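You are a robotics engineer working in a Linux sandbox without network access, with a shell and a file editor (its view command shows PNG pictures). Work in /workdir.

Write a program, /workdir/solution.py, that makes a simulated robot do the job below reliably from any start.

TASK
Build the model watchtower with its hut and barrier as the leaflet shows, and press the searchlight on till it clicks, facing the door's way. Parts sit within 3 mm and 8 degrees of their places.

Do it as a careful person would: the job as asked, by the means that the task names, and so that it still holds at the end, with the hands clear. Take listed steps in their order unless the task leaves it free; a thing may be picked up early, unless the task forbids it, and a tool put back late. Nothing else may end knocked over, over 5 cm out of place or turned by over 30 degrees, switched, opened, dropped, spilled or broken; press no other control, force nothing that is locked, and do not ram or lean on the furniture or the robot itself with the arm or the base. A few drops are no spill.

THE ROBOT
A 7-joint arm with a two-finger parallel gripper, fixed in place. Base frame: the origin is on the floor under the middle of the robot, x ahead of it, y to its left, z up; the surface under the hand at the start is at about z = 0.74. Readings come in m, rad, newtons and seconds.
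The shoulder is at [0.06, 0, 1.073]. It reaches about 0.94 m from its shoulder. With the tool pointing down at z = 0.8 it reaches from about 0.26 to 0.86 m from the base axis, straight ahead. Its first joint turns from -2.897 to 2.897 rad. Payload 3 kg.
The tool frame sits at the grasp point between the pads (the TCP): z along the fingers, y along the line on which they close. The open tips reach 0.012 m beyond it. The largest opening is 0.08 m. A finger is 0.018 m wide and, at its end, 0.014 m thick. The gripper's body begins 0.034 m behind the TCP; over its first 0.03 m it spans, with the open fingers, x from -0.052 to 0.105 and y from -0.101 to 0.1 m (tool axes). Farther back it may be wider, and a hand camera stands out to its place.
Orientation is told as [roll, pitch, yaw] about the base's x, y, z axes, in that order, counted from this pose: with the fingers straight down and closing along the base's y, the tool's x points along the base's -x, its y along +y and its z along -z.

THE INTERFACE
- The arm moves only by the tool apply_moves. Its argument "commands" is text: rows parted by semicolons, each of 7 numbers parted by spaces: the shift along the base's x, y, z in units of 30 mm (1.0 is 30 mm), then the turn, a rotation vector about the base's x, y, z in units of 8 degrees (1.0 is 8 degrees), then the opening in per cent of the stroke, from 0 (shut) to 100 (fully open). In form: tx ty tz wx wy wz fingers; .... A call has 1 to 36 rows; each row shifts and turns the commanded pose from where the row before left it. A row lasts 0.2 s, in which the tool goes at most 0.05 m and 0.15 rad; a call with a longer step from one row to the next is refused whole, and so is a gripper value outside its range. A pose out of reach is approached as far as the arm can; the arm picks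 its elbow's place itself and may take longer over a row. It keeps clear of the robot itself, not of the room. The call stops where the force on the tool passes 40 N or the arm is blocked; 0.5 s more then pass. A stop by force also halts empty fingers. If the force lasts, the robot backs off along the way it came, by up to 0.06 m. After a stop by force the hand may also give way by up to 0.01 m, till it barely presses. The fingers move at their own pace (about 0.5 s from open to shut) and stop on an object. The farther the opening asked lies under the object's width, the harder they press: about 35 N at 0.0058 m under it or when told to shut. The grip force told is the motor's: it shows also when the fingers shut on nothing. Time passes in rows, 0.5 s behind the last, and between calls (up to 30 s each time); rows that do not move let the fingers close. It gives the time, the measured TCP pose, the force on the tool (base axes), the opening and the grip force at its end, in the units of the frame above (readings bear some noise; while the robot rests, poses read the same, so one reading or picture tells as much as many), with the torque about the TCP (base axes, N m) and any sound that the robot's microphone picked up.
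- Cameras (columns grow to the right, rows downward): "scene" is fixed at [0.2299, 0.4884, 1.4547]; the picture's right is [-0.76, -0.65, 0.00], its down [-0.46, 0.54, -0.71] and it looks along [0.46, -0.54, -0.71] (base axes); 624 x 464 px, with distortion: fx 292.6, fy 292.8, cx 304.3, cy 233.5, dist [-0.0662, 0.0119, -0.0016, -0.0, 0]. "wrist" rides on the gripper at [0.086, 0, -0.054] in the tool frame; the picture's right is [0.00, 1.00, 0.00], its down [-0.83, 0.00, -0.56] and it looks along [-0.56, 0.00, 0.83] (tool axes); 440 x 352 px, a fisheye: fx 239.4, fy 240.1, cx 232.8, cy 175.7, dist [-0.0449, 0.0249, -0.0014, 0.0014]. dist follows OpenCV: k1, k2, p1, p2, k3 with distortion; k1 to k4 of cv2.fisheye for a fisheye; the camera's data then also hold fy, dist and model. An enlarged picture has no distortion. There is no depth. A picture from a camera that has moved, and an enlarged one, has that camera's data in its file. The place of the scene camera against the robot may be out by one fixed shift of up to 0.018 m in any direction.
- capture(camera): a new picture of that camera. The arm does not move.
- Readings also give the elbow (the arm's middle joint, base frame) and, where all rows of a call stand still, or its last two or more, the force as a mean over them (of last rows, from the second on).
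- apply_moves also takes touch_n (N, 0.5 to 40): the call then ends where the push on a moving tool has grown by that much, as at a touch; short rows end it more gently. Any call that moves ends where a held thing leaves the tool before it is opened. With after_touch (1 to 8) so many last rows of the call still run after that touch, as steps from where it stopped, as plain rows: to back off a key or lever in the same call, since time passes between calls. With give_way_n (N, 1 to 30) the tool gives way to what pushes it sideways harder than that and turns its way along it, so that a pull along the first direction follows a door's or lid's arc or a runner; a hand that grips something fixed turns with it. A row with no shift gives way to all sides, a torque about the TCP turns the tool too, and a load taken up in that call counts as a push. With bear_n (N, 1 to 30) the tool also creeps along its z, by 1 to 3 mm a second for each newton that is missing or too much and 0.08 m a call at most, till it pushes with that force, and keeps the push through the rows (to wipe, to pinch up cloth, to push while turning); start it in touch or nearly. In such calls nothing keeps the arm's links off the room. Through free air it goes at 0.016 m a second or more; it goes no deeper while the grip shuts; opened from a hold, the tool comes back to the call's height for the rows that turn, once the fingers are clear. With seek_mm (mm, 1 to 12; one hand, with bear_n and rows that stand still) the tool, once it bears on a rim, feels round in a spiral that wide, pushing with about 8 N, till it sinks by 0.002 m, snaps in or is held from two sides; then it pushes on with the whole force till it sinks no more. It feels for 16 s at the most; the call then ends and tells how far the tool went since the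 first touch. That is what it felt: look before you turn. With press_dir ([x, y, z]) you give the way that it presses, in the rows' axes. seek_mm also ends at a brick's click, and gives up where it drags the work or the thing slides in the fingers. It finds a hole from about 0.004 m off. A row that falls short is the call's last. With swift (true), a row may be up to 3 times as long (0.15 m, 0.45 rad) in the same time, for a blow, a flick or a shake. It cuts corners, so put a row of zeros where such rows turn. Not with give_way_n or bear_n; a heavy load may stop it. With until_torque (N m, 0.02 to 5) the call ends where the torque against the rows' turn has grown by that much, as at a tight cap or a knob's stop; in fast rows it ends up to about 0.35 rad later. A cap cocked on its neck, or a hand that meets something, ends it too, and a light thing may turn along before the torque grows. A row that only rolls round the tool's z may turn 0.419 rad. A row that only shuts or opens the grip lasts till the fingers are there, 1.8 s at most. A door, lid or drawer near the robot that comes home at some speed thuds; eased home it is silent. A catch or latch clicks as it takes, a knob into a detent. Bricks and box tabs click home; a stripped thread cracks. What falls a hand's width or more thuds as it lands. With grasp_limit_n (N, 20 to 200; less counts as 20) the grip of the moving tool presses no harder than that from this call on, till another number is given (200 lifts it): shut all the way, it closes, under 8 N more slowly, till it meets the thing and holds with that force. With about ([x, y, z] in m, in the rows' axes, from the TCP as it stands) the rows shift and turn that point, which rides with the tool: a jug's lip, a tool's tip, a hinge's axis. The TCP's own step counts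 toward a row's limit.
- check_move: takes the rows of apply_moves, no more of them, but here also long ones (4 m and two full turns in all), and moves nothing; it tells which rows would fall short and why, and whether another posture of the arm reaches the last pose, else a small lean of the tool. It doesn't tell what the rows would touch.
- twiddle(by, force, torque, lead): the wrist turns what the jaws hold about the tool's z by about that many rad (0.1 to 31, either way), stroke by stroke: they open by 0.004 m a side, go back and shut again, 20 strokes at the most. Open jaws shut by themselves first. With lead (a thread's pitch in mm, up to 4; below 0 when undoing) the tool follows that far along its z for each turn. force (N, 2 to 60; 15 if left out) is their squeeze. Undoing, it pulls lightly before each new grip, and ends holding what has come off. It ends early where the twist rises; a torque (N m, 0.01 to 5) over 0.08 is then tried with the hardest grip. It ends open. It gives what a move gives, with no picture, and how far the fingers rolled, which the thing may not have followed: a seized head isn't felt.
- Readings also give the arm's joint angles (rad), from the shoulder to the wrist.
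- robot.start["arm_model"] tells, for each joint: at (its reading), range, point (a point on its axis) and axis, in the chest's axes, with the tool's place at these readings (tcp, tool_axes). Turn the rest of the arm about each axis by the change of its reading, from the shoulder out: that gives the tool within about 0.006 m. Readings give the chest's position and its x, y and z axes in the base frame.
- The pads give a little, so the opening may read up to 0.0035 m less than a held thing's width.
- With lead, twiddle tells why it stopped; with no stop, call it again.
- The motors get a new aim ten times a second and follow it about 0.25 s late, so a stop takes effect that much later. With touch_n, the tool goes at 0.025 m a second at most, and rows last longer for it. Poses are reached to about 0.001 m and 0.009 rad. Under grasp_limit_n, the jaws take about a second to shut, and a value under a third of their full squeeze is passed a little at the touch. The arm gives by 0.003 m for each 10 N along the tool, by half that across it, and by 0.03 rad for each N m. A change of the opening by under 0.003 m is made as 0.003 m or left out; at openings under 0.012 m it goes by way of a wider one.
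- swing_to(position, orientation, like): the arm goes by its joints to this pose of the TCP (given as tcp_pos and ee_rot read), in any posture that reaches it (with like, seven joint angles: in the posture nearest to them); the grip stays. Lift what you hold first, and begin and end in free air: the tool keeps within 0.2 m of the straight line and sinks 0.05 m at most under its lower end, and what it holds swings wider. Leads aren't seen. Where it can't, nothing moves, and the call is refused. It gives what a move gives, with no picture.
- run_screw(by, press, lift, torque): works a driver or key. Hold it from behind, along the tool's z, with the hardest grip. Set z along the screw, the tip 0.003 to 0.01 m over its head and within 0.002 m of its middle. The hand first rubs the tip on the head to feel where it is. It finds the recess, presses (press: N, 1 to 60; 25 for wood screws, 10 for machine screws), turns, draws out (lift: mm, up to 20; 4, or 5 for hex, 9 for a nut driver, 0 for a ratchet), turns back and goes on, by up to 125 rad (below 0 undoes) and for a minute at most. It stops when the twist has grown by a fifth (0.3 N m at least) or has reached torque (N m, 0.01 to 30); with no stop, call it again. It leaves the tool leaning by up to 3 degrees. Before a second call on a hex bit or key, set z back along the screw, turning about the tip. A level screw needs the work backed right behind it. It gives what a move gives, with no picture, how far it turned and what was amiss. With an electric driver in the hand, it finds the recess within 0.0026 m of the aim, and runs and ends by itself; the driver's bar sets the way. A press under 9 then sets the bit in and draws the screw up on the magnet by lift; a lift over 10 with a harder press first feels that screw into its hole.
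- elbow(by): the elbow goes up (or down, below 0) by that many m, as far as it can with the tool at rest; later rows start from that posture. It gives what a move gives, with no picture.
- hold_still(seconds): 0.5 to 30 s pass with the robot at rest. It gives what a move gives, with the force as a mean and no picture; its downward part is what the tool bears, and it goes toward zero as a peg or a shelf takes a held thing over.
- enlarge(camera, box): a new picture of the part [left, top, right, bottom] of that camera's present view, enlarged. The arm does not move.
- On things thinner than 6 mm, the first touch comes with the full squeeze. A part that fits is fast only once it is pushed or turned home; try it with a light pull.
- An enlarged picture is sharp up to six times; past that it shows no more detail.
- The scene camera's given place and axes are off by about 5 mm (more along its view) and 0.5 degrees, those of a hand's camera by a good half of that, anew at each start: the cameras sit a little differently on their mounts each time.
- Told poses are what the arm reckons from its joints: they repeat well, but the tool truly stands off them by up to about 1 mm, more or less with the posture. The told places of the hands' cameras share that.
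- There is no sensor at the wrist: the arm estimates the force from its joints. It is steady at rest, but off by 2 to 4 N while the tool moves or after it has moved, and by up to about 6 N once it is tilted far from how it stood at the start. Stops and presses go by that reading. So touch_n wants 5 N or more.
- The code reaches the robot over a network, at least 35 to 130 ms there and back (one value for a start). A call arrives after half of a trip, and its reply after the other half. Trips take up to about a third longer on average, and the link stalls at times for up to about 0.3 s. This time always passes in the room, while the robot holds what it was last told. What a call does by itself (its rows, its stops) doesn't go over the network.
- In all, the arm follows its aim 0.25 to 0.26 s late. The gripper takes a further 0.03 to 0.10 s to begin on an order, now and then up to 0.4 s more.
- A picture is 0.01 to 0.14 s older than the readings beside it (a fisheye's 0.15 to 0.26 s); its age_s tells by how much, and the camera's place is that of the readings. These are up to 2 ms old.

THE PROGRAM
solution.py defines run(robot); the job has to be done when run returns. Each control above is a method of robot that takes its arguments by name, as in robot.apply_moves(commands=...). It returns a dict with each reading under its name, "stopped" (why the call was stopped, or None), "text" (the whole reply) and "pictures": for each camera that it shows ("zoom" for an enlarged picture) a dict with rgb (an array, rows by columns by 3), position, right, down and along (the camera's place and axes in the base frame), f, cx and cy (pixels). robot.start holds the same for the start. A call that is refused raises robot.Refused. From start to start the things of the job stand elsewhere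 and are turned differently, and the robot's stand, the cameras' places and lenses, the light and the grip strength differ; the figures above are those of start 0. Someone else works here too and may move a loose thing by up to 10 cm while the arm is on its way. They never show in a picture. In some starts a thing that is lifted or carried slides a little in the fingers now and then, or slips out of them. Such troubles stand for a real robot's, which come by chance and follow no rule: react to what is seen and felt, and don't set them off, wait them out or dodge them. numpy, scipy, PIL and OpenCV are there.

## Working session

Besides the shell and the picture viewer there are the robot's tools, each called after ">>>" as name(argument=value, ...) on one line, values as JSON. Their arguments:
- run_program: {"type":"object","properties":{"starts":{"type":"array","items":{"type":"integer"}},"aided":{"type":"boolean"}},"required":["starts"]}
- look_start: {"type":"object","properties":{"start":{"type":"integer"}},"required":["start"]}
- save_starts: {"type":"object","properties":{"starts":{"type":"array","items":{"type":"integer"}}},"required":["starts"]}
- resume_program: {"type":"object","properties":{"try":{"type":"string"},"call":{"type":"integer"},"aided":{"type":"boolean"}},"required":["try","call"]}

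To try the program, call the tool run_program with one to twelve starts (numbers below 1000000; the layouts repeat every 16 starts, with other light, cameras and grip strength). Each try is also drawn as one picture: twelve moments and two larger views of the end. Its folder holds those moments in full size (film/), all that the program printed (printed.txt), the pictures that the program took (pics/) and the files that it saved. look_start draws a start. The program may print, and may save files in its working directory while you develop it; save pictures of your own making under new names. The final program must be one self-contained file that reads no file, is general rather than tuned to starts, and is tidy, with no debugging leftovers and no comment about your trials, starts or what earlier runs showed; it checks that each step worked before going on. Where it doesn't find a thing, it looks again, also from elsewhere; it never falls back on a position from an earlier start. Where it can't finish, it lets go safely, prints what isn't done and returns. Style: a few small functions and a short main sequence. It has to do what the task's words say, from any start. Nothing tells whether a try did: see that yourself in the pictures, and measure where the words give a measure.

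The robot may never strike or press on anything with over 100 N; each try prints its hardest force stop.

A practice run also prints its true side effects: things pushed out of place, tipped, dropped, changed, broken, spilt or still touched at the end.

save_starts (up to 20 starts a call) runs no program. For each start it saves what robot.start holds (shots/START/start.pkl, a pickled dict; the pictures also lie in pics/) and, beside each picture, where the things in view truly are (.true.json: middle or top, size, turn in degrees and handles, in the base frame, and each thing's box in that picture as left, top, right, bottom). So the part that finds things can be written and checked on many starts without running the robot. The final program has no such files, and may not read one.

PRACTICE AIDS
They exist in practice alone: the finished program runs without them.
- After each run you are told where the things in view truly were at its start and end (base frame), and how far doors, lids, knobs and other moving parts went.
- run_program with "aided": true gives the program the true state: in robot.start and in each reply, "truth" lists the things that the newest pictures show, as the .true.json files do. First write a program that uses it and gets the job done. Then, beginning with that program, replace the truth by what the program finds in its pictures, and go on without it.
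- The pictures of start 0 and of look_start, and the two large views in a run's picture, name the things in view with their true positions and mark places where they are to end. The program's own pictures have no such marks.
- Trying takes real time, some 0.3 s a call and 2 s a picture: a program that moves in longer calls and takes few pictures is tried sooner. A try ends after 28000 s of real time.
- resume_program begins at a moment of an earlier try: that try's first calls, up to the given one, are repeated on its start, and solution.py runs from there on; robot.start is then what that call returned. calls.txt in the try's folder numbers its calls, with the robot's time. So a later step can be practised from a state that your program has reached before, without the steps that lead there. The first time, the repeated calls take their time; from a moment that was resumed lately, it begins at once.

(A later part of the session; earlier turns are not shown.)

```bash
cd /workdir; cat src/5_bench.py; cat src/6_plan.py
```

```text
# ---------------------------------------------------------------- the bench: where things are, and ways round them

FOLD = np.array([0, -1, 0, 0.6, 0, 0, 0])
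ROOMY, TIGHT = 12 * MM, 4 * MM


def cloud_of(poses, without=None):
    """Points on things, each with the extra room to be left round it."""
    extra = {LEAFLET: 5 * MM, WALLS: 10 * MM, SCENE_CAMERA: 20 * MM}
    return np.vstack([np.c_[carry(pose, part.shape.cloud), np.full(len(part.shape.cloud), extra.get(part, 0))]
                      for part, pose in poses.items() if part is not without])


def off_robot(tool):
    """The level distance from the tool to the robot's column or, if they are nearer, the posts behind that."""
    x, y = tool[:2, 3]
    return min(np.hypot(x, y), np.hypot(x + 0.25, abs(y) - 0.3))


class Bench:
    """What is known of the scene, with moves and looks that respect it."""

    def __init__(self, robot):
        self.arm = Arm(robot)
        self.poses = {SCENE_CAMERA: frame(robot.start["pictures"]["scene"]["position"])}
        self.built, self.lost = [BASE], {}
        self.held, self.grasp, self.span = None, None, 0
        self.mount = np.eye(4)
        self.surveys = 0
        self.failures, self.impasses = collections.Counter(), collections.Counter()

    @property
    def floor(self):
        """The height above which nothing unseen can stand."""
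        return TABLE + (0.075 if LEAFLET in self.poses else 0.28)

    @property
    def obstacles(self):
        """The poses of things to keep clear of. Till it is found, a part that got lost may sit askew on its seat."""
        model = {part: self.poses[part] for part in self.built if part in self.poses}
        for part in STEPS:
            if self.surveys and part not in self.poses and part is not self.held and part.under in model:
                model[part] = raised(model[part.under] @ part.seat, part.peg_height)
        return self.poses | model

    def on_table(self, places, margin=0):
        """Which places lie on the table before the leaflet, this far or more from its edges."""
        x, y, _ = carry(inverse(self.poses[LEAFLET]), places).T
        return (np.abs(x) < 0.55 - margin) & (np.abs(y + 0.2) < 0.37 - margin)

    def tiles(self, place):
        """Places to look down on so as to see all of the table, the nearest to the given one first."""
        tiles = carry(self.poses[LEAFLET], [(x, y, 0.01) for x in (-0.3, 0, 0.3) for y in (-0.34, -0.08)])
        return sorted(tiles, key=lambda tile: np.linalg.norm(tile - place))

    def middle(self, part):
        return carry(self.poses[part], part.shape.middle)

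    def seat(self, part):
        return self.poses[part.under] @ part.seat

    def shift_model(self, part, seen):
        """Notes that the model has been pushed over the table, so that a part of it stands as seen."""
        base = levelled(seen) @ inverse(self.poses[part]) @ self.poses[BASE]
        self.poses[BASE] = raised(base, TABLE - base[2, 3])
        for built in self.built[1:]:
            self.poses[built] = self.seat(built)

    def lose(self, part, place):
        """Notes that a part must be looked for anew, beginning at this place."""
        self.poses.pop(part, None)
        self.lost[part] = place

    def load(self, tool):
        return [(self.held.shape, tool @ inverse(self.grasp))] if self.held else []

    def lowest(self, tool):
        return min(carry(pose, shape.corners)[:, 2].min() for shape, pose in hand(tool, STROKE) + self.load(tool))

    def slack(self, bodies, cloud, joints=None):
        """Room (m) left round (shape, pose) bodies and, given its joints, the arm, beyond what they need."""
        least = 0.05
        for shape, pose in bodies:
            lowest = carry(pose, shape.corners)[:, 2].min()
            near = cloud[cloud[:, 2] > lowest - 0.05]
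            near = near[np.sum((near[:, :3] - carry(pose, shape.middle)) ** 2, axis=1) < (shape.radius + 0.05) ** 2]
            gaps = -shape.depth(carry(inverse(pose), near[:, :3])) - near[:, 3] if len(near) else [1]
            least = min(least, min(np.min(gaps), lowest - TABLE) - (4 * MM if shape is PALM else 1.5 * MM))
        if joints is not None:
            balls = self.arm.link_balls(joints)
            high = cloud[cloud[:, 2] > balls[:, 2].min() - 0.13]
            if len(high):
                least = min(least, (cdist(balls, high[:, :3]) - high[:, 3]).min() - 0.068)
        return least

    def rooms_between(self, first, last, cloud):
        """The room round the arm, the hand and its load along the joints' straight line, and the poses on it."""
        line = np.linspace(first, last, int(np.abs(last - first).max() / 0.04) + 2)
        tools, opening = self.arm.chain(line)[2], max(self.arm.width, self.arm.opening)
        return [self.slack(hand(tool, opening) + self.load(tool), cloud, q) for tool, q in zip(tools, line)], tools

    def lifted(self, tool, height, inward):
        """The tool raised till all of the hand is above a height, and drawn toward the robot by a share of that."""
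        rise = max(0, height - self.lowest(tool))
        return frame((*(-inward * rise * unit(tool[:2, 3])), rise)) @ tool

    def crossing_clear(self, stations, cloud, room):
        for first, last in zip(stations, stations[1:]):
            rooms, tools = self.rooms_between(first, last, cloud)
            low = min(map(self.lowest, tools)) < self.floor - 0.012
            if low or min(rooms) < room or min(map(off_robot, tools)) < 0.22:
                return False
        return True

    def way_to(self, goal, posture, room=ROOMY):
        return self.way_between([self.arm.tool, goal], [self.arm.joints, posture], room)

    def way_between(self, poses, ends, room=ROOMY):
        """Poses over two tool poses, as low as leaves the way clear, and joint angles between; or None."""
        cloud = cloud_of(self.obstacles)
        for fold, height, inward in itertools.product((0, 0.35, 0.7), np.arange(self.floor, 1.2, 0.045), (0, 0.6)):
            tools = [self.lifted(tool, height, inward) for tool in poses]
            stations, ease = self.arm.solve(tools, ends)
            if fold:
                folded = (stations + fold * FOLD).clip(*(self.arm.limits + [0.1, -0.1]).T)
                stations = np.insert(stations, 1, folded, axis=0)
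            if ease.min() > -0.5 and self.crossing_clear(stations, cloud, room):
                legs = [self.rooms_between(low, high, cloud)[0] for low, high in zip(ends, stations[[0, -1]])]
                if all(min(leg) > min(leg[0] - MM, 0) for leg in legs):
                    return tools, stations
        return None

    def travel(self, goal, posture, way=None):
        """Up, across by the joints, and down to the goal."""
        way = way or self.way_to(goal, posture) or self.way_to(goal, posture, TIGHT)
        if way is None:
            raise Trouble("there is no clear way for the arm")
        (above_start, above_goal), stations = way
        self.glide(above_start, stations[0])
        if np.abs(self.arm.joints - stations[0]).max() > 0.3:
            (above_start, above_goal), stations = self.way_to(goal, posture) or way
            self.glide(above_start, stations[0])
        stages = np.vstack([np.linspace(first, last, int(np.abs(last - first).max() / 1.2) + 2)[1:]
                            for first, last in zip(stations, stations[1:])])
        for pose, joints in zip([*self.arm.chain(stages)[2][:-1], above_goal], stages):
            self.check(self.arm.swing(pose, joints))
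        self.glide(goal, posture)

    def glide(self, pose, joints):
        """Goes straight to a near pose; with a leaning elbow by the joints, as rows would not keep its lean."""
        if apart(self.arm.tool, pose)[0] > 2 * MM:
            self.check(self.arm.swing(pose, joints) if abs(joints[TWIST]) > 0.4 else self.arm.follow([pose]))

    def mind_forearm(self, goal):
        """The arm picks its elbow's place itself; makes sure that it can go on to the goal as it leans now."""
        if self.slack([], cloud_of(self.obstacles), self.arm.solve([goal], self.arm.joints)[0][0]) < -4 * MM:
            raise FellShort("the forearm would touch something")

    def move(self, poses, **options):
        self.check(self.arm.follow(poses, **options))

    def check(self, stopped=None):
        """Raises trouble if the held part has slipped or the arm has stopped."""
        if self.held and self.arm.width < self.span - 6 * MM:
            if self.arm.grips_something():
                tool, self.span = self.arm.tool, self.arm.width
                self.grasp = self.grasp @ inverse(tool) @ raised(tool, 0.03)
                raise Trouble(f"the {self.held.name} has slid down and hangs by a narrower place")
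            part, self.held = self.held, None
            self.lose(part, self.arm.tool[:3, 3])
            raise Trouble(f"the {part.name} left the fingers")
        if stopped:
            raise (FellShort if stopped is SHORT else Trouble)(f"the arm stopped: {stopped}")

    def screens(self, eye, point, radius):
        """The known things that may stand between an eye and the ball about a point."""
        ray = unit(point - eye)
        return [(part.shape, pose) for part, pose in self.poses.items()
                if np.linalg.norm(np.cross(self.middle(part) - eye, ray)) < part.shape.radius + 1.5 * radius]

    def snap(self, point, radius):
        """A view of the ball about a point from where the hand is."""
        tool = self.arm.tool
        screens = hand(tool, self.arm.width) + self.load(tool) + self.screens((tool @ CAMERA)[:3, 3], point, radius)
        return View(self.arm.picture(point, radius), self.mount, screens)

    def viewpoints(self, point, side, distance, slant, target):
        """Reachable, clear tool poses and postures that see the point, the ones nearest to the wish first."""
        lead = 6 * DEG
        sight = carry(CAMERA, [0, -np.sin(lead), np.cos(lead)]) - CAMERA[:3, 3]
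        wishes = sorted(itertools.product(np.arange(-180, 180, 20), (0, -12, 12, -24, 24), (1, 1.25, 1.6)),
                        key=lambda wish: abs(wish[0]) / 30 + abs(wish[1]) / 15 + 4 * (wish[2] - 1))
        tools = []
        for turn, more, farther in wishes:
            tool = spin(side + turn * DEG) @ frame(turn=(0, 34 * DEG - lead - slant - more * DEG, 0)) @ DOWN
            tools.append(frame(point - carry(tool, CAMERA[:3, 3] + sight * distance * farther)) @ tool)
        cloud, (joints, ease) = cloud_of(self.obstacles), self.arm.postures(tools, twists=[0])
        probes = point + 12 * MM * np.vstack([np.eye(3), -np.eye(3)[:2]])
        for tool, posture in itertools.compress(zip(tools, joints), ease > 0.05):
            eye = (tool @ CAMERA)[:3, 3]
            hidden = any(part.shape.hides(carry(inverse(pose), probes), carry(inverse(pose), eye)).any()
                         for part, pose in self.poses.items() if target not in (part, ANYTHING))
            roomy = self.lowest(tool) > self.floor and off_robot(tool) > 0.32
            if roomy and not hidden and self.slack(hand(tool, STROKE), cloud, posture) > 0.015:
                yield tool, posture

    def look(self, point, radius, side=None, distance=0.28, slant=40 * DEG, target=None):
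        """Goes to see the point, looking toward the bearing side if it can; gives a list of one view or none."""
        side = bearing(point) if side is None else side
        for tool, posture in itertools.islice(self.viewpoints(point, side, distance, slant, target), 5):
            way = self.way_to(tool, posture)
            if way:
                with contextlib.suppress(FellShort):
                    self.travel(tool, posture, way)
                    return [self.snap(point, radius)]
        return []


# ---------------------------------------------------------------- choosing grasps

Grasps = collections.namedtuple("Grasps", "tools spans costs families")
Carry = collections.namedtuple("Carry", "grasp span family goal taking leaving postures final dragged tipped",
                               defaults=[False] * 3)
PAD = np.array([(x, 0, z) for x in np.linspace(-8, 8, 9) for z in np.linspace(-7, 11, 10)]) * MM
HAND_CORNERS = np.vstack([carry(pose, shape.corners) for shape, pose in hand(np.eye(4), 0.05)])
BACK, LIFT = 0.06, 0.04


def backed(tool, distance=BACK):
    return tool @ frame((0, 0, -distance))


@functools.cache
def grasps_of(part):
    """Tool poses in the part's axes whose pads sit well; those of a family differ only by a shift."""
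    found, families = [], itertools.count()
    for axis, (low, high), rectangles in part.grips:
        faces = np.array(rectangles) * MM
        least, most = faces[..., 0].min(0), faces[..., 1].max(0)
        step = np.clip((most - least).min() / 12, 1.5 * MM, 4 * MM)
        places = np.array([(least[0] / 2 + most[0] / 2 + across * step, height) for across in range(-7, 8)
                           for height in np.arange(least[1] - 6 * MM, most[1] + 10 * MM, step)])
        for sign, tilt in itertools.product((0, np.pi), np.arange(-180, 180, 10) * DEG):
            facing, family = spin((axis - 1) * np.pi / 2 + sign) @ frame(turn=(0, tilt, 0)) @ DOWN, next(families)
            pads = (places[:, None] + np.delete(carry(facing, PAD), axis, axis=1))[:, :, None]
            shares = ((pads >= faces[..., 0]) & (pads <= faces[..., 1])).all(3).any(2).mean(1)
            for place, share in zip(places, shares / shares.max()):
                cost = 3 * (1 - share) ** 2 + 100 * abs(place[0]) + 15 * abs(place[1] - 0.7 * most[1])
                if share > 0.3 and cost < 3:
                    tool = facing.copy()
                    tool[:3, 3] = np.insert(place, axis, (low + high) / 2 * MM)
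                    found.append((tool, (high - low) * MM, cost, family))
    return Grasps(*map(np.array, zip(*sorted(found, key=lambda grasp: grasp[2]))))


class Site:
    """A pose of a part, and what it costs to take it or leave it there with each of the wanted grasps.

    The palm and the arm are to have the spare room on top of their usual one.
    """

    def __init__(self, bench, part, pose, others, wanted=True, spare=0):
        self.bench, self.pose, self.grasps, self.spare = bench, pose, grasps_of(part), spare
        self.cloud = np.vstack([others, np.pad(carry(pose, part.shape.cloud), ((0, 0), (0, 1)))])
        self.tools = pose @ self.grasps.tools
        self.strain, self.joints = np.full(len(self.tools), np.inf), np.zeros((len(self.tools), 7))
        self.tried = {}
        ups = self.tools[:, 2]
        usable = wanted & ((ups[:, :3] @ HAND_CORNERS.T).min(1) + ups[:, 3] > TABLE + 1.6 * MM) & (ups[:, 2] < 0.01)
        if usable.any():
            numbers, firsts, family = np.unique(self.grasps.families[usable], return_index=True, return_inverse=True)
            tools = self.tools[usable][firsts]
            joints, ease = bench.arm.postures(tools)
            for near in (backed(tools), raised(tools, LIFT)):
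                ease = np.minimum(ease, bench.arm.solve(near, joints)[1] + 0.1)
            tilts = np.arccos(-tools[:, 2, 2].clip(-1, 1))
            strain = 1.5 * tilts ** 2 + 8 * np.maximum(0, 0.25 - ease) + 0.5 * np.abs(joints[:, TWIST])
            strain += [bench.failures[part, number] for number in numbers]
            self.strain[usable], self.joints[usable] = np.where(ease > 0.02, strain, np.inf)[family], joints[family]

    def room(self, index, shape, opening=0):
        """The least room round the palm and arm, or round the fingers, at a grasp and on the ways to it and from it."""
        tool, room = self.tools[index], np.inf
        for near in (tool, backed(tool, BACK / 3), backed(tool, BACK * 2 / 3), backed(tool), raised(tool, LIFT / 2)):
            bodies = [body for body in hand(near, opening) if body[0] is shape]
            joints = self.joints[index] if shape is PALM and near is tool else None
            room = min(room, self.bench.slack(bodies, self.cloud, joints) - (self.spare if shape is PALM else 0))
            if room <= 0:
                break
        return room

    def squeeze(self, index):
        """The cost of cramped room at a grasp, and the opening to use. Strikes off near grasps that must fail too."""
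        if index not in self.tried:
            best = np.inf, 0
            in_reach = self.bench.arm.solve(self.tools[[index]], self.joints[index])[1] > 0
            room = palm = self.room(index, PALM) if in_reach else 0
            for more, cost in ((6 * MM, 2), (10 * MM, 0.5), (16 * MM, 0)):
                opening = self.grasps.spans[index] + more
                room = self.room(index, FINGER, opening) if room > 0 else room
                if room > 0:
                    cost += 3 * max(0, 1 - (palm + self.spare) / (8 * MM)) + 3 * max(0, 1 - room / (2.5 * MM))
                    best = min(best, (cost, opening))
            if best[0] == np.inf:
                near = np.linalg.norm(self.tools[:, :3, 3] - self.tools[index, :3, 3], axis=1) <= -room
                self.strain[near & (self.grasps.families == self.grasps.families[index])] = np.inf
            self.tried[index] = best
        return self.tried[index]


def best_carry(source, targets, thrift=0.5):
    """A cheap grasp that serves both at the source and at one of the targets, or None."""
    grasps = source.grasps
    costs = np.array([grasps.costs + source.strain + target.strain
                      + 0.1 * np.abs(source.joints - target.joints).max(1) for target in targets])
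    least, best = np.inf, None
    for number, index in zip(*np.unravel_index(np.argsort(costs, axis=None), costs.shape)):
        cost, target = costs[number, index], targets[number]
        if cost == np.inf or best and cost >= least - thrift:
            break
        if source.strain[index] + target.strain[index] < np.inf and cost + target.squeeze(index)[0] < least:
            (here, taking), (there, leaving) = source.squeeze(index), target.squeeze(index)
            if cost + here + there < least:
                least = cost + here + there
                best = Carry(grasps.tools[index], grasps.spans[index], grasps.families[index], target.pose,
                             taking, leaving, (source.joints[index], target.joints[index]))
    return best


def passable_carry(bench, part, source, targets):
    """The best carry for which the arm, with the part in its fingers, has a clear way; or None."""
    laden = copy.copy(bench)
    laden.held, laden.poses = part, {other: pose for other, pose in bench.poses.items() if other is not part}
    while plan := best_carry(source, targets):
        laden.grasp = plan.grasp
        tools = [raised(source.pose @ plan.grasp, LIFT), backed(raised(plan.goal, 0.01) @ plan.grasp)]
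        if laden.way_between(tools, bench.arm.solve(tools, plan.postures)[0]):
            return plan
        for target in targets:
            target.strain[source.grasps.families == plan.family] = np.inf
    return None


def usable(site):
    return best_carry(site, [site], np.inf) is not None


def source_at(bench, part, pose):
    """The site where a part is taken, with less spare room for the hand each time that no grasp has reached it.

    If there is room, the searchlight's rounded drum goes well within the pads.
    """
    tools, spare = grasps_of(part).tools, -min(bench.impasses[part], 2) * 1.6 * MM
    across, _, along = np.einsum("nij,ni->jn", tools[:, :3, :3], DRUM[:3, 3] - tools[:, :3, 3])
    for wanted in [(np.abs(across) < 5.5 * MM) & (along < 7.7 * MM), True] if part is LAMP else [True]:
        source = Site(bench, part, pose, cloud_of(bench.obstacles, part), wanted, spare)
        if usable(source):
            break
    return source


def poses_at_step(bench, part):
    """Where things will be when it is this part's turn."""
    poses = bench.obstacles
    for earlier in STEPS[:STEPS.index(part)]:
        if earlier not in bench.built:
            poses[earlier] = poses[earlier.under] @ earlier.seat
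    return poses


def free_places(bench, part):
    """Bare places on the table, handy for the arm, as fresh views show them."""
    things = cloud_of({other: pose for other, pose in bench.poses.items() if other not in (part, WALLS, SCENE_CAMERA)})
    grid = np.array([(x, y, -0.01) for x in np.arange(-0.2, 0.21, 0.02) for y in np.arange(-0.2, 0.21, 0.02)])
    for tile in sorted(bench.tiles(bench.middle(BASE)), key=lambda tile: abs(np.hypot(*tile[:2]) - 0.55))[:4]:
        for view in bench.look(tile, 0.22, distance=0.4, slant=18 * DEG, target=ANYTHING):
            edges, places = unrest(view)[1], tile + grid
            bare = np.all([plain_share(view, edges, places, radius)[0] > 0.95 for radius in (0.01, 0.03, 0.05)], axis=0)
            places = places[bare & bench.on_table(places, 0.11)]
            rooms = cdist(places[:, :2], things[::5, :2]).min(1, initial=1)
            merits = np.minimum(rooms, 0.14) - 0.6 * np.abs(np.hypot(*places[:, :2].T) - 0.58)
            for _ in range(3):
                if len(places) and merits.max() > -1:
                    place = places[merits.argmax()]
                    merits[np.linalg.norm(places - place, axis=1) < 0.08] = -1
                    yield place


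def leanings(part, pose):
    """The part rolled toward upright, the farthest first, and held just over a level top through the origin."""
    rolled = [pose @ frame(turn=axis * angle * DEG) for axis in np.eye(3)[:2] for angle in range(-120, 121, 10)]
    for leaning in sorted(rolled, key=lambda leaning: -leaning[2, 2]):
        if leaning[2, 2] > pose[2, 2] + 0.6 and part is not LAMP:
            corners = carry(leaning, part.shape.corners)
            yield frame((*-corners[:, :2].mean(0), 0.01 - corners[:, 2].min())) @ leaning


def turnings(place, pose):
    """A pose about the origin, taken to a place and turned all round."""
    return [frame(place) @ spin(turn) @ pose for turn in np.arange(0, 360, 60) * DEG]


def stopover(bench, part, source, seats, later):
    """A carry to a free place from which the part can go to its seat, or at least is easier to set upright."""
    now, upright = cloud_of(bench.obstacles, part), source.pose[2, 2]
    takeable, seatable = source.strain < np.inf, np.any([seat.strain < np.inf for seat in seats], axis=0)
    rests = sorted((same for rest in part.rests() for same in part.alike(rest)[:4 if rest[2, 2] < 0.99 else 1]),
                   key=lambda rest: -rest[2, 2])
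    better = [rest for rest in rests if rest[2, 2] > upright + 0.2]
    level = [rest for rest in rests if abs(rest[2, 2] - upright) <= 0.2]
    places = []
    for place in free_places(bench, part):
        places.append(place)
        for rest, turn in itertools.product(better + level, np.arange(0, 360, 30) * DEG):
            pose = frame(place) @ spin(bearing(place) + turn) @ rest
            if best_carry(Site(bench, part, pose, later, seatable), seats, np.inf):
                plan = passable_carry(bench, part, source, [Site(bench, part, pose, now, takeable)])
                if plan:
                    return plan
    higher = [Site(bench, part, goal, now) for place in places[:2] for rest in better for goal in turnings(place, rest)]
    leaning = list(leanings(part, source.pose))
    for poses, onward in ((better, []), (leaning, []), (level, higher), (level, [])):
        for place, pose in itertools.product(places, poses):
            targets = [Site(bench, part, goal, now, takeable) for goal in turnings(place, pose)
                       if not onward or best_carry(source_at(bench, part, goal), onward, np.inf)]
            plan = targets and passable_carry(bench, part, source, targets)
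            if plan:
                return plan._replace(tipped=poses is leaning)
    return None


def pinches(part, pose, least):
    """Outward-leaning tool poses, with widths, that close squarely or not on at least this area of two flanks."""
    points, normals = carry(pose, part.shape.spots), part.shape.normals @ pose[:3, :3].T
    middle, found = carry(pose, part.shape.middle), []
    for turn, tilt, roll, short, rise in itertools.product(range(-60, 61, 10), (20, 30, 40, 50), (0, np.pi),
                                                           (0, 5, 10, 16, 24), (17, 20, 25, 31, 38, 46)):
        leaning = spin(bearing(middle) + turn * DEG) @ frame((-short * MM, 0, 0), (0, -tilt * DEG, 0))
        tool = frame((*middle[:2], TABLE + rise * MM)) @ leaning @ spin(roll) @ DOWN
        x, y, z = carry(inverse(tool), points).T
        between = (np.abs(x) < 9 * MM) & (np.abs(z - 2 * MM) < 9 * MM)
        squareness = (np.outer((1, -1), normals[between] @ tool[:3, 1]) - 0.8).clip(0) / 0.2
        area = squareness.sum(1).min() * part.shape.pitch ** 2
        if area > least:
            found.append((area, tool @ frame((0, (y[between].min() + y[between].max()) / 2, 0)), np.ptp(y[between])))
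    return [(tool, width) for _, tool, width in sorted(found, key=lambda pinch: -pinch[0])]


def dragging(bench, part):
    """A way to pinch a far part that no true grasp reaches and to drag it a little toward the robot, or None."""
    pose, cloud, others = bench.poses[part], cloud_of(bench.obstacles), cloud_of(bench.obstacles, part)
    found = pinches(part, pose, 50 * MM ** 2 / (1 + bench.impasses[part])) if np.hypot(*pose[:2, 3]) > 0.7 else []
    joints, ease = bench.arm.postures([tool for tool, _ in found]) if found else ([], np.zeros(0))
    for number in np.flatnonzero(ease > 0.02):
        (tool, width), posture, family = found[number], joints[number], -1 - number
        opening = min(width + 14 * MM, STROKE)
        rooms = (bench.slack(hand(backed(tool, way), opening), cloud, posture) for way in np.linspace(0, BACK, 4))
        if bench.failures[part, family] or any(room < 0 for room in rooms):
            continue
        for turn in (0, 30, -30, 60, -60):
            shifts = [frame(carry(spin(bearing(pose[:, 3]) + turn * DEG), (-way, 0, 0))) for way in (0.02, 0.04, 0.06)]
            ends = bench.arm.solve([shift @ tool for shift in shifts], posture)[0]
            moved = [hand(shift @ tool, opening) + [(part.shape, raised(shift @ pose, 4 * MM))] for shift in shifts]
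            if all(bench.slack(bodies, others, end) > 0 for bodies, end in zip(moved, ends)):
                return Carry(inverse(pose) @ tool, width, family, shifts[-1] @ pose, opening, opening,
                             (posture, ends[-1]), dragged=True)
    return None


def seats_of(bench, part, poses):
    """The part's seat, turned in all ways that serve, with as much spare room for the hand as is to be had."""
    fit_to_press = part is not LAMP or grasps_of(part).tools[:, 2, 2] < -np.cos(25 * DEG)
    for spare in np.array([3, 1.5, 0, -1.5, -3]) * MM:
        seats = [Site(bench, part, pose, cloud_of(poses, part), fit_to_press, spare)
                 for pose in part.alike(poses[part.under] @ part.seat)]
        if any(map(usable, seats)):
            break
    return seats


def next_carry(bench, part):
    """The next carry of a part: to its seat if it is its turn and one grasp serves, else to a stopover or nearer."""
    poses = poses_at_step(bench, part)
    source, seats = source_at(bench, part, bench.poses[part]), seats_of(bench, part, poses)
    due = all(earlier in bench.built for earlier in STEPS[:STEPS.index(part)])
    direct = due and passable_carry(bench, part, source, seats)
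    if direct:
        return direct._replace(final=True)
    return stopover(bench, part, source, seats, cloud_of(poses, part)) if usable(source) else dragging(bench, part)


def shut_in(bench, part):
    """Whether the model, once built up to this part's step, would keep the arm from the part."""
    return not usable(Site(bench, part, bench.poses[part], cloud_of(poses_at_step(bench, part), part)))
```

```bash
cd /workdir; cat src/8_build.py; cat src/4_arm.py
```

```text
# ---------------------------------------------------------------- taking and putting

IN_HAND = np.array([5 * MM, 1.5 * MM, 5 * MM, 1 * DEG, 8 * DEG, 1 * DEG])
STANDING = np.array([4 * MM, 4 * MM, 1.5 * MM, 0.3 * DEG, 0.3 * DEG, 4 * DEG])
SIDEWAYS = [frame((0, y * MM, 0)) for y in (0, -3, 3)]
SLIDES = [frame((x * MM, 0, z * MM), (0, turn * DEG, 0))
          for x, z, turn in itertools.product((-5, 0, 5), (-5, 0, 5, 10), (-24, -12, 0, 12, 24))]
FEELERS = np.array([(0, 0), (1.5, 0), (-1.5, 0), (0, 1.5), (0, -1.5), (3, 0), (-3, 0)]) * MM


def note(*words):
    pass


def approach(bench, tool, posture):
    """Travels to stand back from a tool pose, in the posture meant for it."""
    bench.travel(backed(tool), bench.arm.solve([backed(tool)], posture)[0][0])
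    bench.mind_forearm(tool)


def let_go(bench, opening):
    """Opens the fingers just enough and draws them back along their length."""
    bench.arm.set_fingers(opening)
    bench.held = None
    bench.arm.follow([backed(bench.arm.tool)], stride=0.015)
    bench.arm.set_fingers(STROKE)


def sight(bench, part, plan):
    """Looks at the part from close by; tells if, as far as can be seen, it lies as the plan supposed."""
    pose = bench.poses[part]
    bench.arm.set_fingers(STROKE)
    approach(bench, pose @ plan.grasp, plan.postures[0])
    views = [bench.snap(bench.middle(part), part.shape.radius + 0.015)]
    if edge_support(part.shape, pose, views)[1] < 0.04:
        return True
    tilting = 1 if on_foot(pose) else 8
    seen = relocated(part.shape, pose, views, 6 * MM, STANDING * [1, 1, 0.3, tilting, tilting, 1])
    note("take", part, pose, seen, views)
    if match(part.shape, seen, views) < 0.5:
        bench.lose(part, bench.middle(part))
        raise Trouble(f"the {part.name} is not where it was")
    bench.poses[part] = grounded(part, seen)
    gap, turn = apart(seen, pose)
    return gap < 4 * MM and turn < 5 * DEG


def pinch(bench, part, plan):
    """Goes in from the near look and shuts the fingers; tells if nothing was in their way."""
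    arm, tool = bench.arm, bench.poses[part] @ plan.grasp
    arm.set_fingers(plan.taking)
    stopped = arm.follow([backed(tool, BACK * 0.75), tool], stride=5 * MM, touch_n=10)
    if not stopped:
        arm.set_fingers(plan.span - 0.015)
    note("grip", part, arm.width - plan.span, arm.state)
    return not stopped


def drag(bench, part, plan):
    """Pulls the part over the table to the plan's goal, where it has to be found anew."""
    if pinch(bench, part, plan):
        bench.arm.follow([plan.goal @ plan.grasp], stride=5 * MM, touch_n=12)
    bench.lose(part, bench.arm.tool[:3, 3])
    let_go(bench, plan.taking)


def grip(bench, part, plan):
    """Takes the part in the fingers and checks its width."""
    arm = bench.arm
    if not pinch(bench, part, plan) or abs(arm.width - plan.span + MM) > 3 * MM:
        bench.lose(part, bench.middle(part))
        let_go(bench, max(plan.taking, arm.width + 6 * MM))
        raise Trouble(f"the fingers did not close on the {part.name}")
    bench.held, bench.grasp, bench.span = part, inverse(bench.poses.pop(part)) @ arm.tool, plan.span


def find_in_fingers(bench, view):
    """Learns how the held part sits in the fingers, unless it is hidden; if it seems to have slid, searches wider."""
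    shape, tool = bench.held.shape, bench.arm.tool
    guess, fits = tool @ inverse(bench.grasp), []
    if edge_support(shape, guess, [view])[1] < 0.06:
        return
    for slides in (SIDEWAYS, SLIDES):
        fits += [fitted(shape, tool @ slide @ inverse(bench.grasp), [view], IN_HAND, tool) for slide in slides]
        seen = max(fits, key=lambda pose: evidence(shape, pose, [view]) - 2 * apart(pose, guess)[0])
        if match(shape, seen, [view]) > 0.7:
            break
    note("held", bench.held, guess, seen, [view])
    if match(shape, seen, [view]) < 0.45:
        raise Trouble(f"the {bench.held.name} cannot be made out in the fingers")
    bench.grasp = inverse(seen) @ tool
    view.screens = [(other, seen if other is shape else pose) for other, pose in view.screens]


def look_down(bench, goal):
    """Looks at the held part and at what it is to stand on, and learns how it sits in the fingers."""
    part = bench.held
    middle, below = carry(bench.arm.tool @ inverse(bench.grasp), part.shape.middle), carry(goal, (0, 0, -0.01))
    view = bench.snap((middle + below) / 2, max(part.shape.radius, 0.04) + np.linalg.norm(middle - below) / 2)
    find_in_fingers(bench, view)
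    return view


def find_support(bench, support, view):
    """The pose in which a view shows a built part. If the model has been pushed a little, notes that."""
    noted = bench.poses[support]
    seen = fitted(support.shape, noted, [view], STANDING)
    if match(support.shape, seen, [view]) < 0.62:
        shifted = relocated(support.shape, noted, [view], 12 * MM, STANDING, np.array([-2, 0, 2]) * DEG)
        seen = shifted if match(support.shape, shifted, [view]) > 0.62 else seen
    note("support", support, noted, seen, [view])
    confirmed, total = edge_support(support.shape, seen, [view])
    if confirmed < (0.3 if support is ROOF else 0.55) * total - 0.03:
        raise Trouble(f"the {support.name} is not where it was")
    if apart(seen, noted)[0] > 2.5 * MM:
        bench.shift_model(support, seen)
    return seen


def goal_of(bench, plan):
    """The goal of the held part, with the model where it is now known to be."""
    seats = bench.held.alike(bench.seat(bench.held)) if plan.final else [plan.goal]
    return min(seats, key=lambda seat: apart(seat, plan.goal)[1])


def line_up(bench, plan):
    """Takes the held part to where the camera sees it and its goal; gives the goal as the picture shows it."""
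    part, goal = bench.held, goal_of(bench, plan)
    approach(bench, raised(goal, hover_of(part, plan)) @ bench.grasp, plan.postures[1])
    view = look_down(bench, goal)
    if plan.final:
        link = inverse(bench.poses[part.under]) @ goal
        goal = levelled(find_support(bench, part.under, view) @ link)
    if bench.slack(hand(goal_of(bench, plan) @ bench.grasp, plan.leaving), cloud_of(bench.poses)) < -3.5 * MM:
        raise Trouble(f"the {part.name} has slid too far in the fingers")
    return goal


def refined(bench, plan, goal):
    """The goal after another look from just above it, if that shows enough of the part below."""
    view = look_down(bench, goal)
    if not plan.final:
        return goal
    support = bench.held.under
    link = inverse(bench.poses[support]) @ goal_of(bench, plan)
    seen = fitted(support.shape, goal @ inverse(link), [view], STANDING / 3)
    note("support", support, goal @ inverse(link), seen, [view])
    return levelled(seen @ link) if edge_support(support.shape, seen, [view])[0] > 0.1 else goal


def hover_of(part, plan):
    return (part.peg_height if plan.final else 0) + 3 * MM


def lower(bench, plan, turn):
    """Sets the held part down, feeling for the peg in a cross that is turned so far; tells if it went down."""
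    arm, part, hover = bench.arm, bench.held, hover_of(bench.held, plan)
    force, entered, steps = (15, 6.5 * MM, 0.7 * FEELERS) if part is LAMP and plan.final else (10, 2.8 * MM, FEELERS)
    goal = line_up(bench, plan)
    above = raised(goal, hover + 8 * MM) @ bench.grasp
    stopped = arm.follow([backed(above, 0.04), above, raised(above, -8 * MM)], stride=5 * MM, touch_n=12)
    bench.check()
    for step in [] if stopped else steps:
        goal = refined(bench, plan, goal)
        cross = spin(bearing(goal[:3, 3] - carry(arm.tool, CAMERA[:3, 3])) + turn)
        tool = frame(carry(cross, (*step, 0))) @ goal @ bench.grasp
        note("aim", part, difference(arm.tool, raised(tool, hover)))
        stopped = arm.follow([raised(tool, hover - MM), raised(tool, -10 * MM)], stride=1.5 * MM, touch_n=force)
        note("down", part, stopped, difference(tool, arm.tool), arm.state)
        bench.check()
        height = arm.tool[2, 3] - tool[2, 3]
        if height > -7 * MM and (height < entered or not plan.final):
            return True
        bench.move([raised(arm.tool, max(hover - height, 2 * MM))])
        if not -7 * MM < height < hover - 0.5 * MM:
            break
    bench.move([raised(arm.tool, 5 * MM), backed(raised(arm.tool, 5 * MM))], stride=0.015)
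    return False


def ease_off(arm):
    """Takes back what the arm has given under its push."""
    if arm.upthrust > 5:
        arm.follow([raised(arm.tool, arm.upthrust * 0.27 * MM)], stride=3 * MM)


def push_till_click(arm):
    """Pushes down, a little harder each time, till a click is heard or the push is firm."""
    for _ in range(15):
        if arm.clicked or arm.upthrust > 31 or arm.follow([raised(arm.tool, -1.5 * MM)], stride=MM):
            break
        note("push", arm.upthrust, arm.tool[2, 3], arm.clicked)


def press(bench):
    """Presses on the searchlight, which sits on its pin, with the shut fingertips."""
    arm = bench.arm
    tops = [raised(bench.seat(LAMP), 0.05) @ spin(quarter * np.pi / 2) @ DOWN for quarter in range(4)]
    joints, ease = arm.postures(tops)
    top = tops[ease.argmax()]
    approach(bench, top, joints[ease.argmax()])
    arm.set_fingers(0)
    arm.follow([raised(top, 0.02), top], stride=3 * MM, touch_n=8)
    push_till_click(arm)
    arm.follow([backed(top)], stride=0.01)
    arm.set_fingers(STROKE)


def verify(bench, part):
    if astray(bench, part):
        bench.lose(part, bench.middle(part))
        raise Trouble(f"the {part.name} does not sit where it should")


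def put(bench, plan):
    """Sets the held part down at the plan's goal and lets go."""
    arm, part = bench.arm, bench.held
    arm.clicked = False
    if not any(lower(bench, plan, turn * DEG) for turn in (0, 60, 120)):
        raise Trouble(f"the {part.name} does not go down")
    if part is LAMP and plan.final:
        push_till_click(arm)
    ease_off(arm)
    bench.poses[part] = bench.seat(part) if plan.final else plan.goal
    let_go(bench, plan.leaving)
    if not plan.final:
        verify(bench, part)


def tip_out(bench, plan):
    """Holds the part leaning just over the table and lets it settle on a better side, to be found anew."""
    tool = plan.goal @ bench.grasp
    approach(bench, raised(tool, 0.01), plan.postures[1])
    bench.arm.follow([raised(tool, 0.01), tool], stride=4 * MM, touch_n=10)
    bench.check()
    bench.lose(bench.held, tool[:3, 3])
    let_go(bench, plan.leaving)


def put_back(bench, tool, plan):
    """Sets the held part down where the tool took it or, failing that, right below the hand."""
    arm, part = bench.arm, bench.held
    for _ in range(2):
        with contextlib.suppress(Trouble):
            approach(bench, raised(tool, LIFT), plan.postures[0])
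            arm.follow([raised(tool, LIFT), raised(tool, -0.01)], stride=4 * MM, touch_n=10)
            break
        if not bench.held:
            return
    else:
        arm.follow([raised(arm.tool, TABLE - arm.tool[2, 3])], stride=5 * MM, touch_n=8)
    bench.lose(part, arm.tool[:3, 3])
    let_go(bench, plan.taking)


def carry_out(bench, part, plan):
    """Takes the part and puts it as planned. Whatever happens, the hand ends empty."""
    grip(bench, part, plan)
    taken = bench.arm.tool
    try:
        bench.move([raised(taken, LIFT)], stride=0.02)
        (tip_out if plan.tipped else put)(bench, plan)
    finally:
        if bench.held:
            put_back(bench, taken, plan)


# ---------------------------------------------------------------- the job

def seated(bench, part):
    """Whether a part is known to be on its seat; the searchlight may still stand high on its pin."""
    if part not in bench.poses or part.under not in bench.built:
        return False
    gap, turn = part.off(bench.poses[part], bench.seat(part))
    return gap < (8 if part is LAMP else 4) * MM and turn < 7 * DEG


def candidates(bench, due):
    """Parts worth carrying now: those that the model would shut in and the one due, each before its neighbours."""
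    if due not in bench.poses:
        raise Trouble(f"the {due.name} is not to be seen")
    loose = [part for part in STEPS if part in bench.poses and part not in bench.built]
    for wanted in [part for part in loose if part is not due and shut_in(bench, part)] + [due]:
        gaps = {part: np.linalg.norm(bench.middle(part) - bench.middle(wanted)) for part in loose}
        yield from (part for part in sorted(loose, key=gaps.get) if gaps[part] < 0.15)
        bench.impasses[wanted] += 1
    raise Trouble(f"no grasp reaches the {due.name}")


def move_one(bench, due):
    """Moves one part once, for the sake of the part that is due."""
    for part in candidates(bench, due):
        plan = next_carry(bench, part)
        note("plan", part, plan)
        if plan:
            bench.failures[part, plan.family] += 0.5
            if sight(bench, part, plan):
                (drag if plan.dragged else carry_out)(bench, part, plan)
            return


def advance(bench):
    """Finds what is lost, moves a part if need be, and checks off the part that is due once it sits."""
    find_lost(bench)
    due = next(part for part in STEPS if part not in bench.built)
    if not seated(bench, due):
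        move_one(bench, due)
    if seated(bench, due):
        bench.poses[due] = bench.seat(due)
        if due is LAMP and not bench.arm.clicked:
            press(bench)
        verify(bench, due)
        bench.built.append(due)


def build(bench):
    """Works till all parts sit, looking the model over after any trouble and at the end."""
    for part in STEPS:
        if part not in bench.poses:
            bench.lose(part, bench.middle(BASE) - 0.16 * bench.poses[LEAFLET][:3, 1])
    doubt, idle = False, 0
    while idle < 16:
        count = len(bench.built)
        try:
            if doubt or LAMP in bench.built:
                review(bench)
            doubt = False
            if len(bench.built) > len(STEPS):
                return
            advance(bench)
        except (Trouble, bench.arm.robot.Refused) as trouble:
            note("TROUBLE", trouble)
            print(f"Trying anew: {trouble}.")
            doubt = True
        idle = 0 if len(bench.built) > count else idle + 1
    raise Trouble("many tries in a row brought no part to its seat")


def run(robot):
    bench = Bench(robot)
    try:
        find_base(bench)
        find_leaflet(bench)
        calibrate(bench)
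        build(bench)
    except (Trouble, robot.Refused) as trouble:
        print(f"Giving up: {trouble}.")
    undone = [part.name for part in STEPS if part not in bench.built]
    print(f"Not in place: {', '.join(undone)}." if undone else "All parts are in place.")
    if not undone and not bench.arm.clicked:
        print("The searchlight was pressed, but not heard to click.")


# ---------------------------------------------------------------- the arm

DOWN = np.diag([-1.0, 1, -1, 1])
STROKE = 0.08
TWIST = 2  # the joint that leans the elbow aside
SWEEP = 1.95  # turned farther, the first joint takes the elbow to the posts behind the robot
SHORT = "it fell short"


class Arm:
    """The robot's kinematics, its moves and its newest readings."""

    def __init__(self, robot):
        model, chest = robot.start["arm_model"], np.array(robot.start["chest position"])
        self.robot, self.state = robot, robot.start
        self.rest, self.limits = np.array(model["at"]), np.array(model["range"])
        self.points, self.axes = np.array(model["point"]) + chest, unit(np.array(model["axis"]))
        self.limits[0] = self.limits[0].clip(-SWEEP, SWEEP)
        self.rest_tool = self.tool
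        self.opening, self.clicked = STROKE, False

    @property
    def tool(self):
        return frame(self.state["tcp_pos"], Rotation.from_euler("xyz", self.state["ee_rot"]).as_rotvec()) @ DOWN

    @property
    def joints(self):
        return np.array(self.state["joint angles"])

    @property
    def width(self):
        return self.state["gripper_width"]

    @property
    def upthrust(self):
        return self.state["contact_force"][2]

    def chain(self, joints):
        """Points and axes of the joints, and the tool's poses, for rows of joint angles."""
        pose, points, axes = np.tile(np.eye(4), (len(joints), 1, 1)), [], []
        for point, axis, angles in zip(self.points, self.axes, (joints - self.rest).T):
            points.append(pose[:, :3, :3] @ point + pose[:, :3, 3])
            axes.append(pose[:, :3, :3] @ axis)
            step = np.tile(np.eye(4), (len(joints), 1, 1))
            step[:, :3, :3] = Rotation.from_rotvec(np.outer(angles, axis)).as_matrix()
            step[:, :3, 3] = point - step[:, :3, :3] @ point
            pose = pose @ step
        return np.stack(points, 1), np.stack(axes, 1), pose @ self.rest_tool

    def solve(self, tools, seeds):
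        """Joint angles near the seeds, with the upper arm twisted as in them, that reach the tool poses.

        Also tells how far (rad) they stay from stops and stretched-out postures; below 0 is out of reach.
        """
        tools = np.array(tools)
        joints = np.array(np.broadcast_to(seeds, (len(tools), 7)))
        for _ in range(25):
            points, axes, reached = self.chain(joints)
            turn = Rotation.from_matrix(tools[:, :3, :3] @ reached[:, :3, :3].transpose(0, 2, 1)).as_rotvec()
            error = np.c_[tools[:, :3, 3] - reached[:, :3, 3], 0.3 * turn]
            levers = np.dstack([np.cross(axes, reached[:, None, :3, 3] - points), 0.3 * axes])
            levers[:, TWIST] = 0
            step = np.linalg.solve(levers @ levers.transpose(0, 2, 1) + 1e-4 * np.eye(7), levers @ error[..., None])
            joints += step[..., 0] / np.maximum(1, np.abs(step).max(1) / 0.5)
            if np.abs(step).max() < 1e-3:
                break
        return joints, np.where(np.abs(error).max(1) < MM, self.ease(joints), -1)

    def ease(self, joints):
        ease = np.minimum(joints - self.limits[:, 0], self.limits[:, 1] - joints).min(1)
        return np.minimum(ease, np.minimum(joints[:, 3] - 0.55, joints[:, 5] - 0.15))

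    def postures(self, tools, twists=(0, 0.7, -0.7, 1.2, -1.2)):
        """Joint angles and ease for tool poses; the elbow is up, and leans aside only where that helps."""
        tools = np.array(tools)
        best, most = np.zeros((len(tools), 7)), np.full(len(tools), -np.inf)
        for twist in twists:
            hard = np.flatnonzero(most < 0.2)
            if len(hard):
                seeds = np.tile([0, 0.3 + abs(twist) / 2, twist, 1.9, 0, 1.1, 0], (len(hard), 1))
                wrists = tools[hard, :3, 3] - 0.21 * tools[hard, :3, 2] - self.points[0]
                seeds[:, 0] = bearing(wrists.T) - bearing(self.chain(seeds)[0][0, 5] - self.points[0])
                seeds[:, 6] = bearing(self.chain(seeds)[2][:, :3, 1].T) - bearing(tools[hard, :3, 1].T)
                joints, ease = self.solve(tools[hard], seeds)
                joints = wrapped(joints - self.limits.mean(1)) + self.limits.mean(1)
                ease = np.where(ease == -1, -1, self.ease(joints))
                better = ease > most[hard] + 0.05
                best[hard[better]], most[hard[better]] = joints[better], ease[better]
        return best, most

    def link_balls(self, joints):
        """Middles of balls, 0.06 m in radius, that cover the forearm, its bulge and the wrist."""
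        points, axes, tool = (a[0] for a in self.chain(joints[None]))
        spine = np.vstack([np.linspace(points[3], points[5], 9), np.linspace(points[5], carry(tool, (0, 0, -0.21)), 3)])
        return np.vstack([spine, spine[4:9] + 0.04 * axes[5], spine[5:9] + 0.08 * axes[5]])

    def follow(self, poses, stride=0.04, **options):
        """Moves through the poses and comes to rest; tells why it stopped short, if it did."""
        rows = []
        for start, end in zip([self.tool, *poses], poses):
            shift, turn = difference(start, end)
            count = int(max(np.linalg.norm(shift) / stride, np.linalg.norm(turn) / 0.13)) + 1
            rows += [np.r_[shift / 0.03, turn / (8 * DEG)] / count] * count
        rows.append(np.zeros(6))
        for first in range(0, len(rows), 36):
            text = ";".join(" ".join(f"{v:.4f}" for v in (*row, 100 * self.opening / STROKE))
                            for row in rows[first:first + 36])
            self.state = self.robot.apply_moves(commands=text, **options)
            self.clicked |= any(sound in str(self.state.get("heard")) for sound in ("snap", "click"))
            if self.state["stopped"]:
                return self.state["stopped"]
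        gap, turn = apart(poses[-1], self.tool) if poses else (0, 0)
        return SHORT if gap > 8 * MM or turn > 3 * DEG else None

    def swing(self, pose, joints):
        """Goes to a pose by the joints, ending in that posture; where that is refused, along the same way by rows."""
        turned = Rotation.from_matrix((pose @ DOWN)[:3, :3]).as_euler("xyz")
        try:
            self.state = self.robot.swing_to(position=pose[:3, 3].tolist(), orientation=turned.tolist(),
                                             like=joints.tolist())
        except self.robot.Refused:
            return self.follow([*self.chain(np.linspace(self.joints, joints, 14)[1:-1])[2], pose])
        return self.state["stopped"]

    def grips_something(self):
        self.follow([])
        return self.state["gripper_force"] > 5

    def set_fingers(self, opening):
        self.opening = float(np.clip(opening, 0, STROKE))
        self.follow([])

    def picture(self, point, radius):
        """An enlarged wrist picture of the ball about this point."""
        lens = self.robot.start["pictures"]["wrist"]
        local = carry(inverse(self.tool @ CAMERA), point)
        slant = np.arctan2(np.linalg.norm(local[:2]), local[2])
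        size = np.array(lens["rgb"].shape[1::-1])
        half = np.clip(lens["f"] * np.arctan(radius / np.linalg.norm(local)), 36, 140)
        middle = np.clip(unit(local[:2]) * slant * lens["f"] + [lens["cx"], lens["cy"]], half, size - half)
        box = [int(v) for v in (*(middle - half), *(middle + half))]
        return self.robot.enlarge(camera="wrist", box=box)["pictures"]["zoom"]
```

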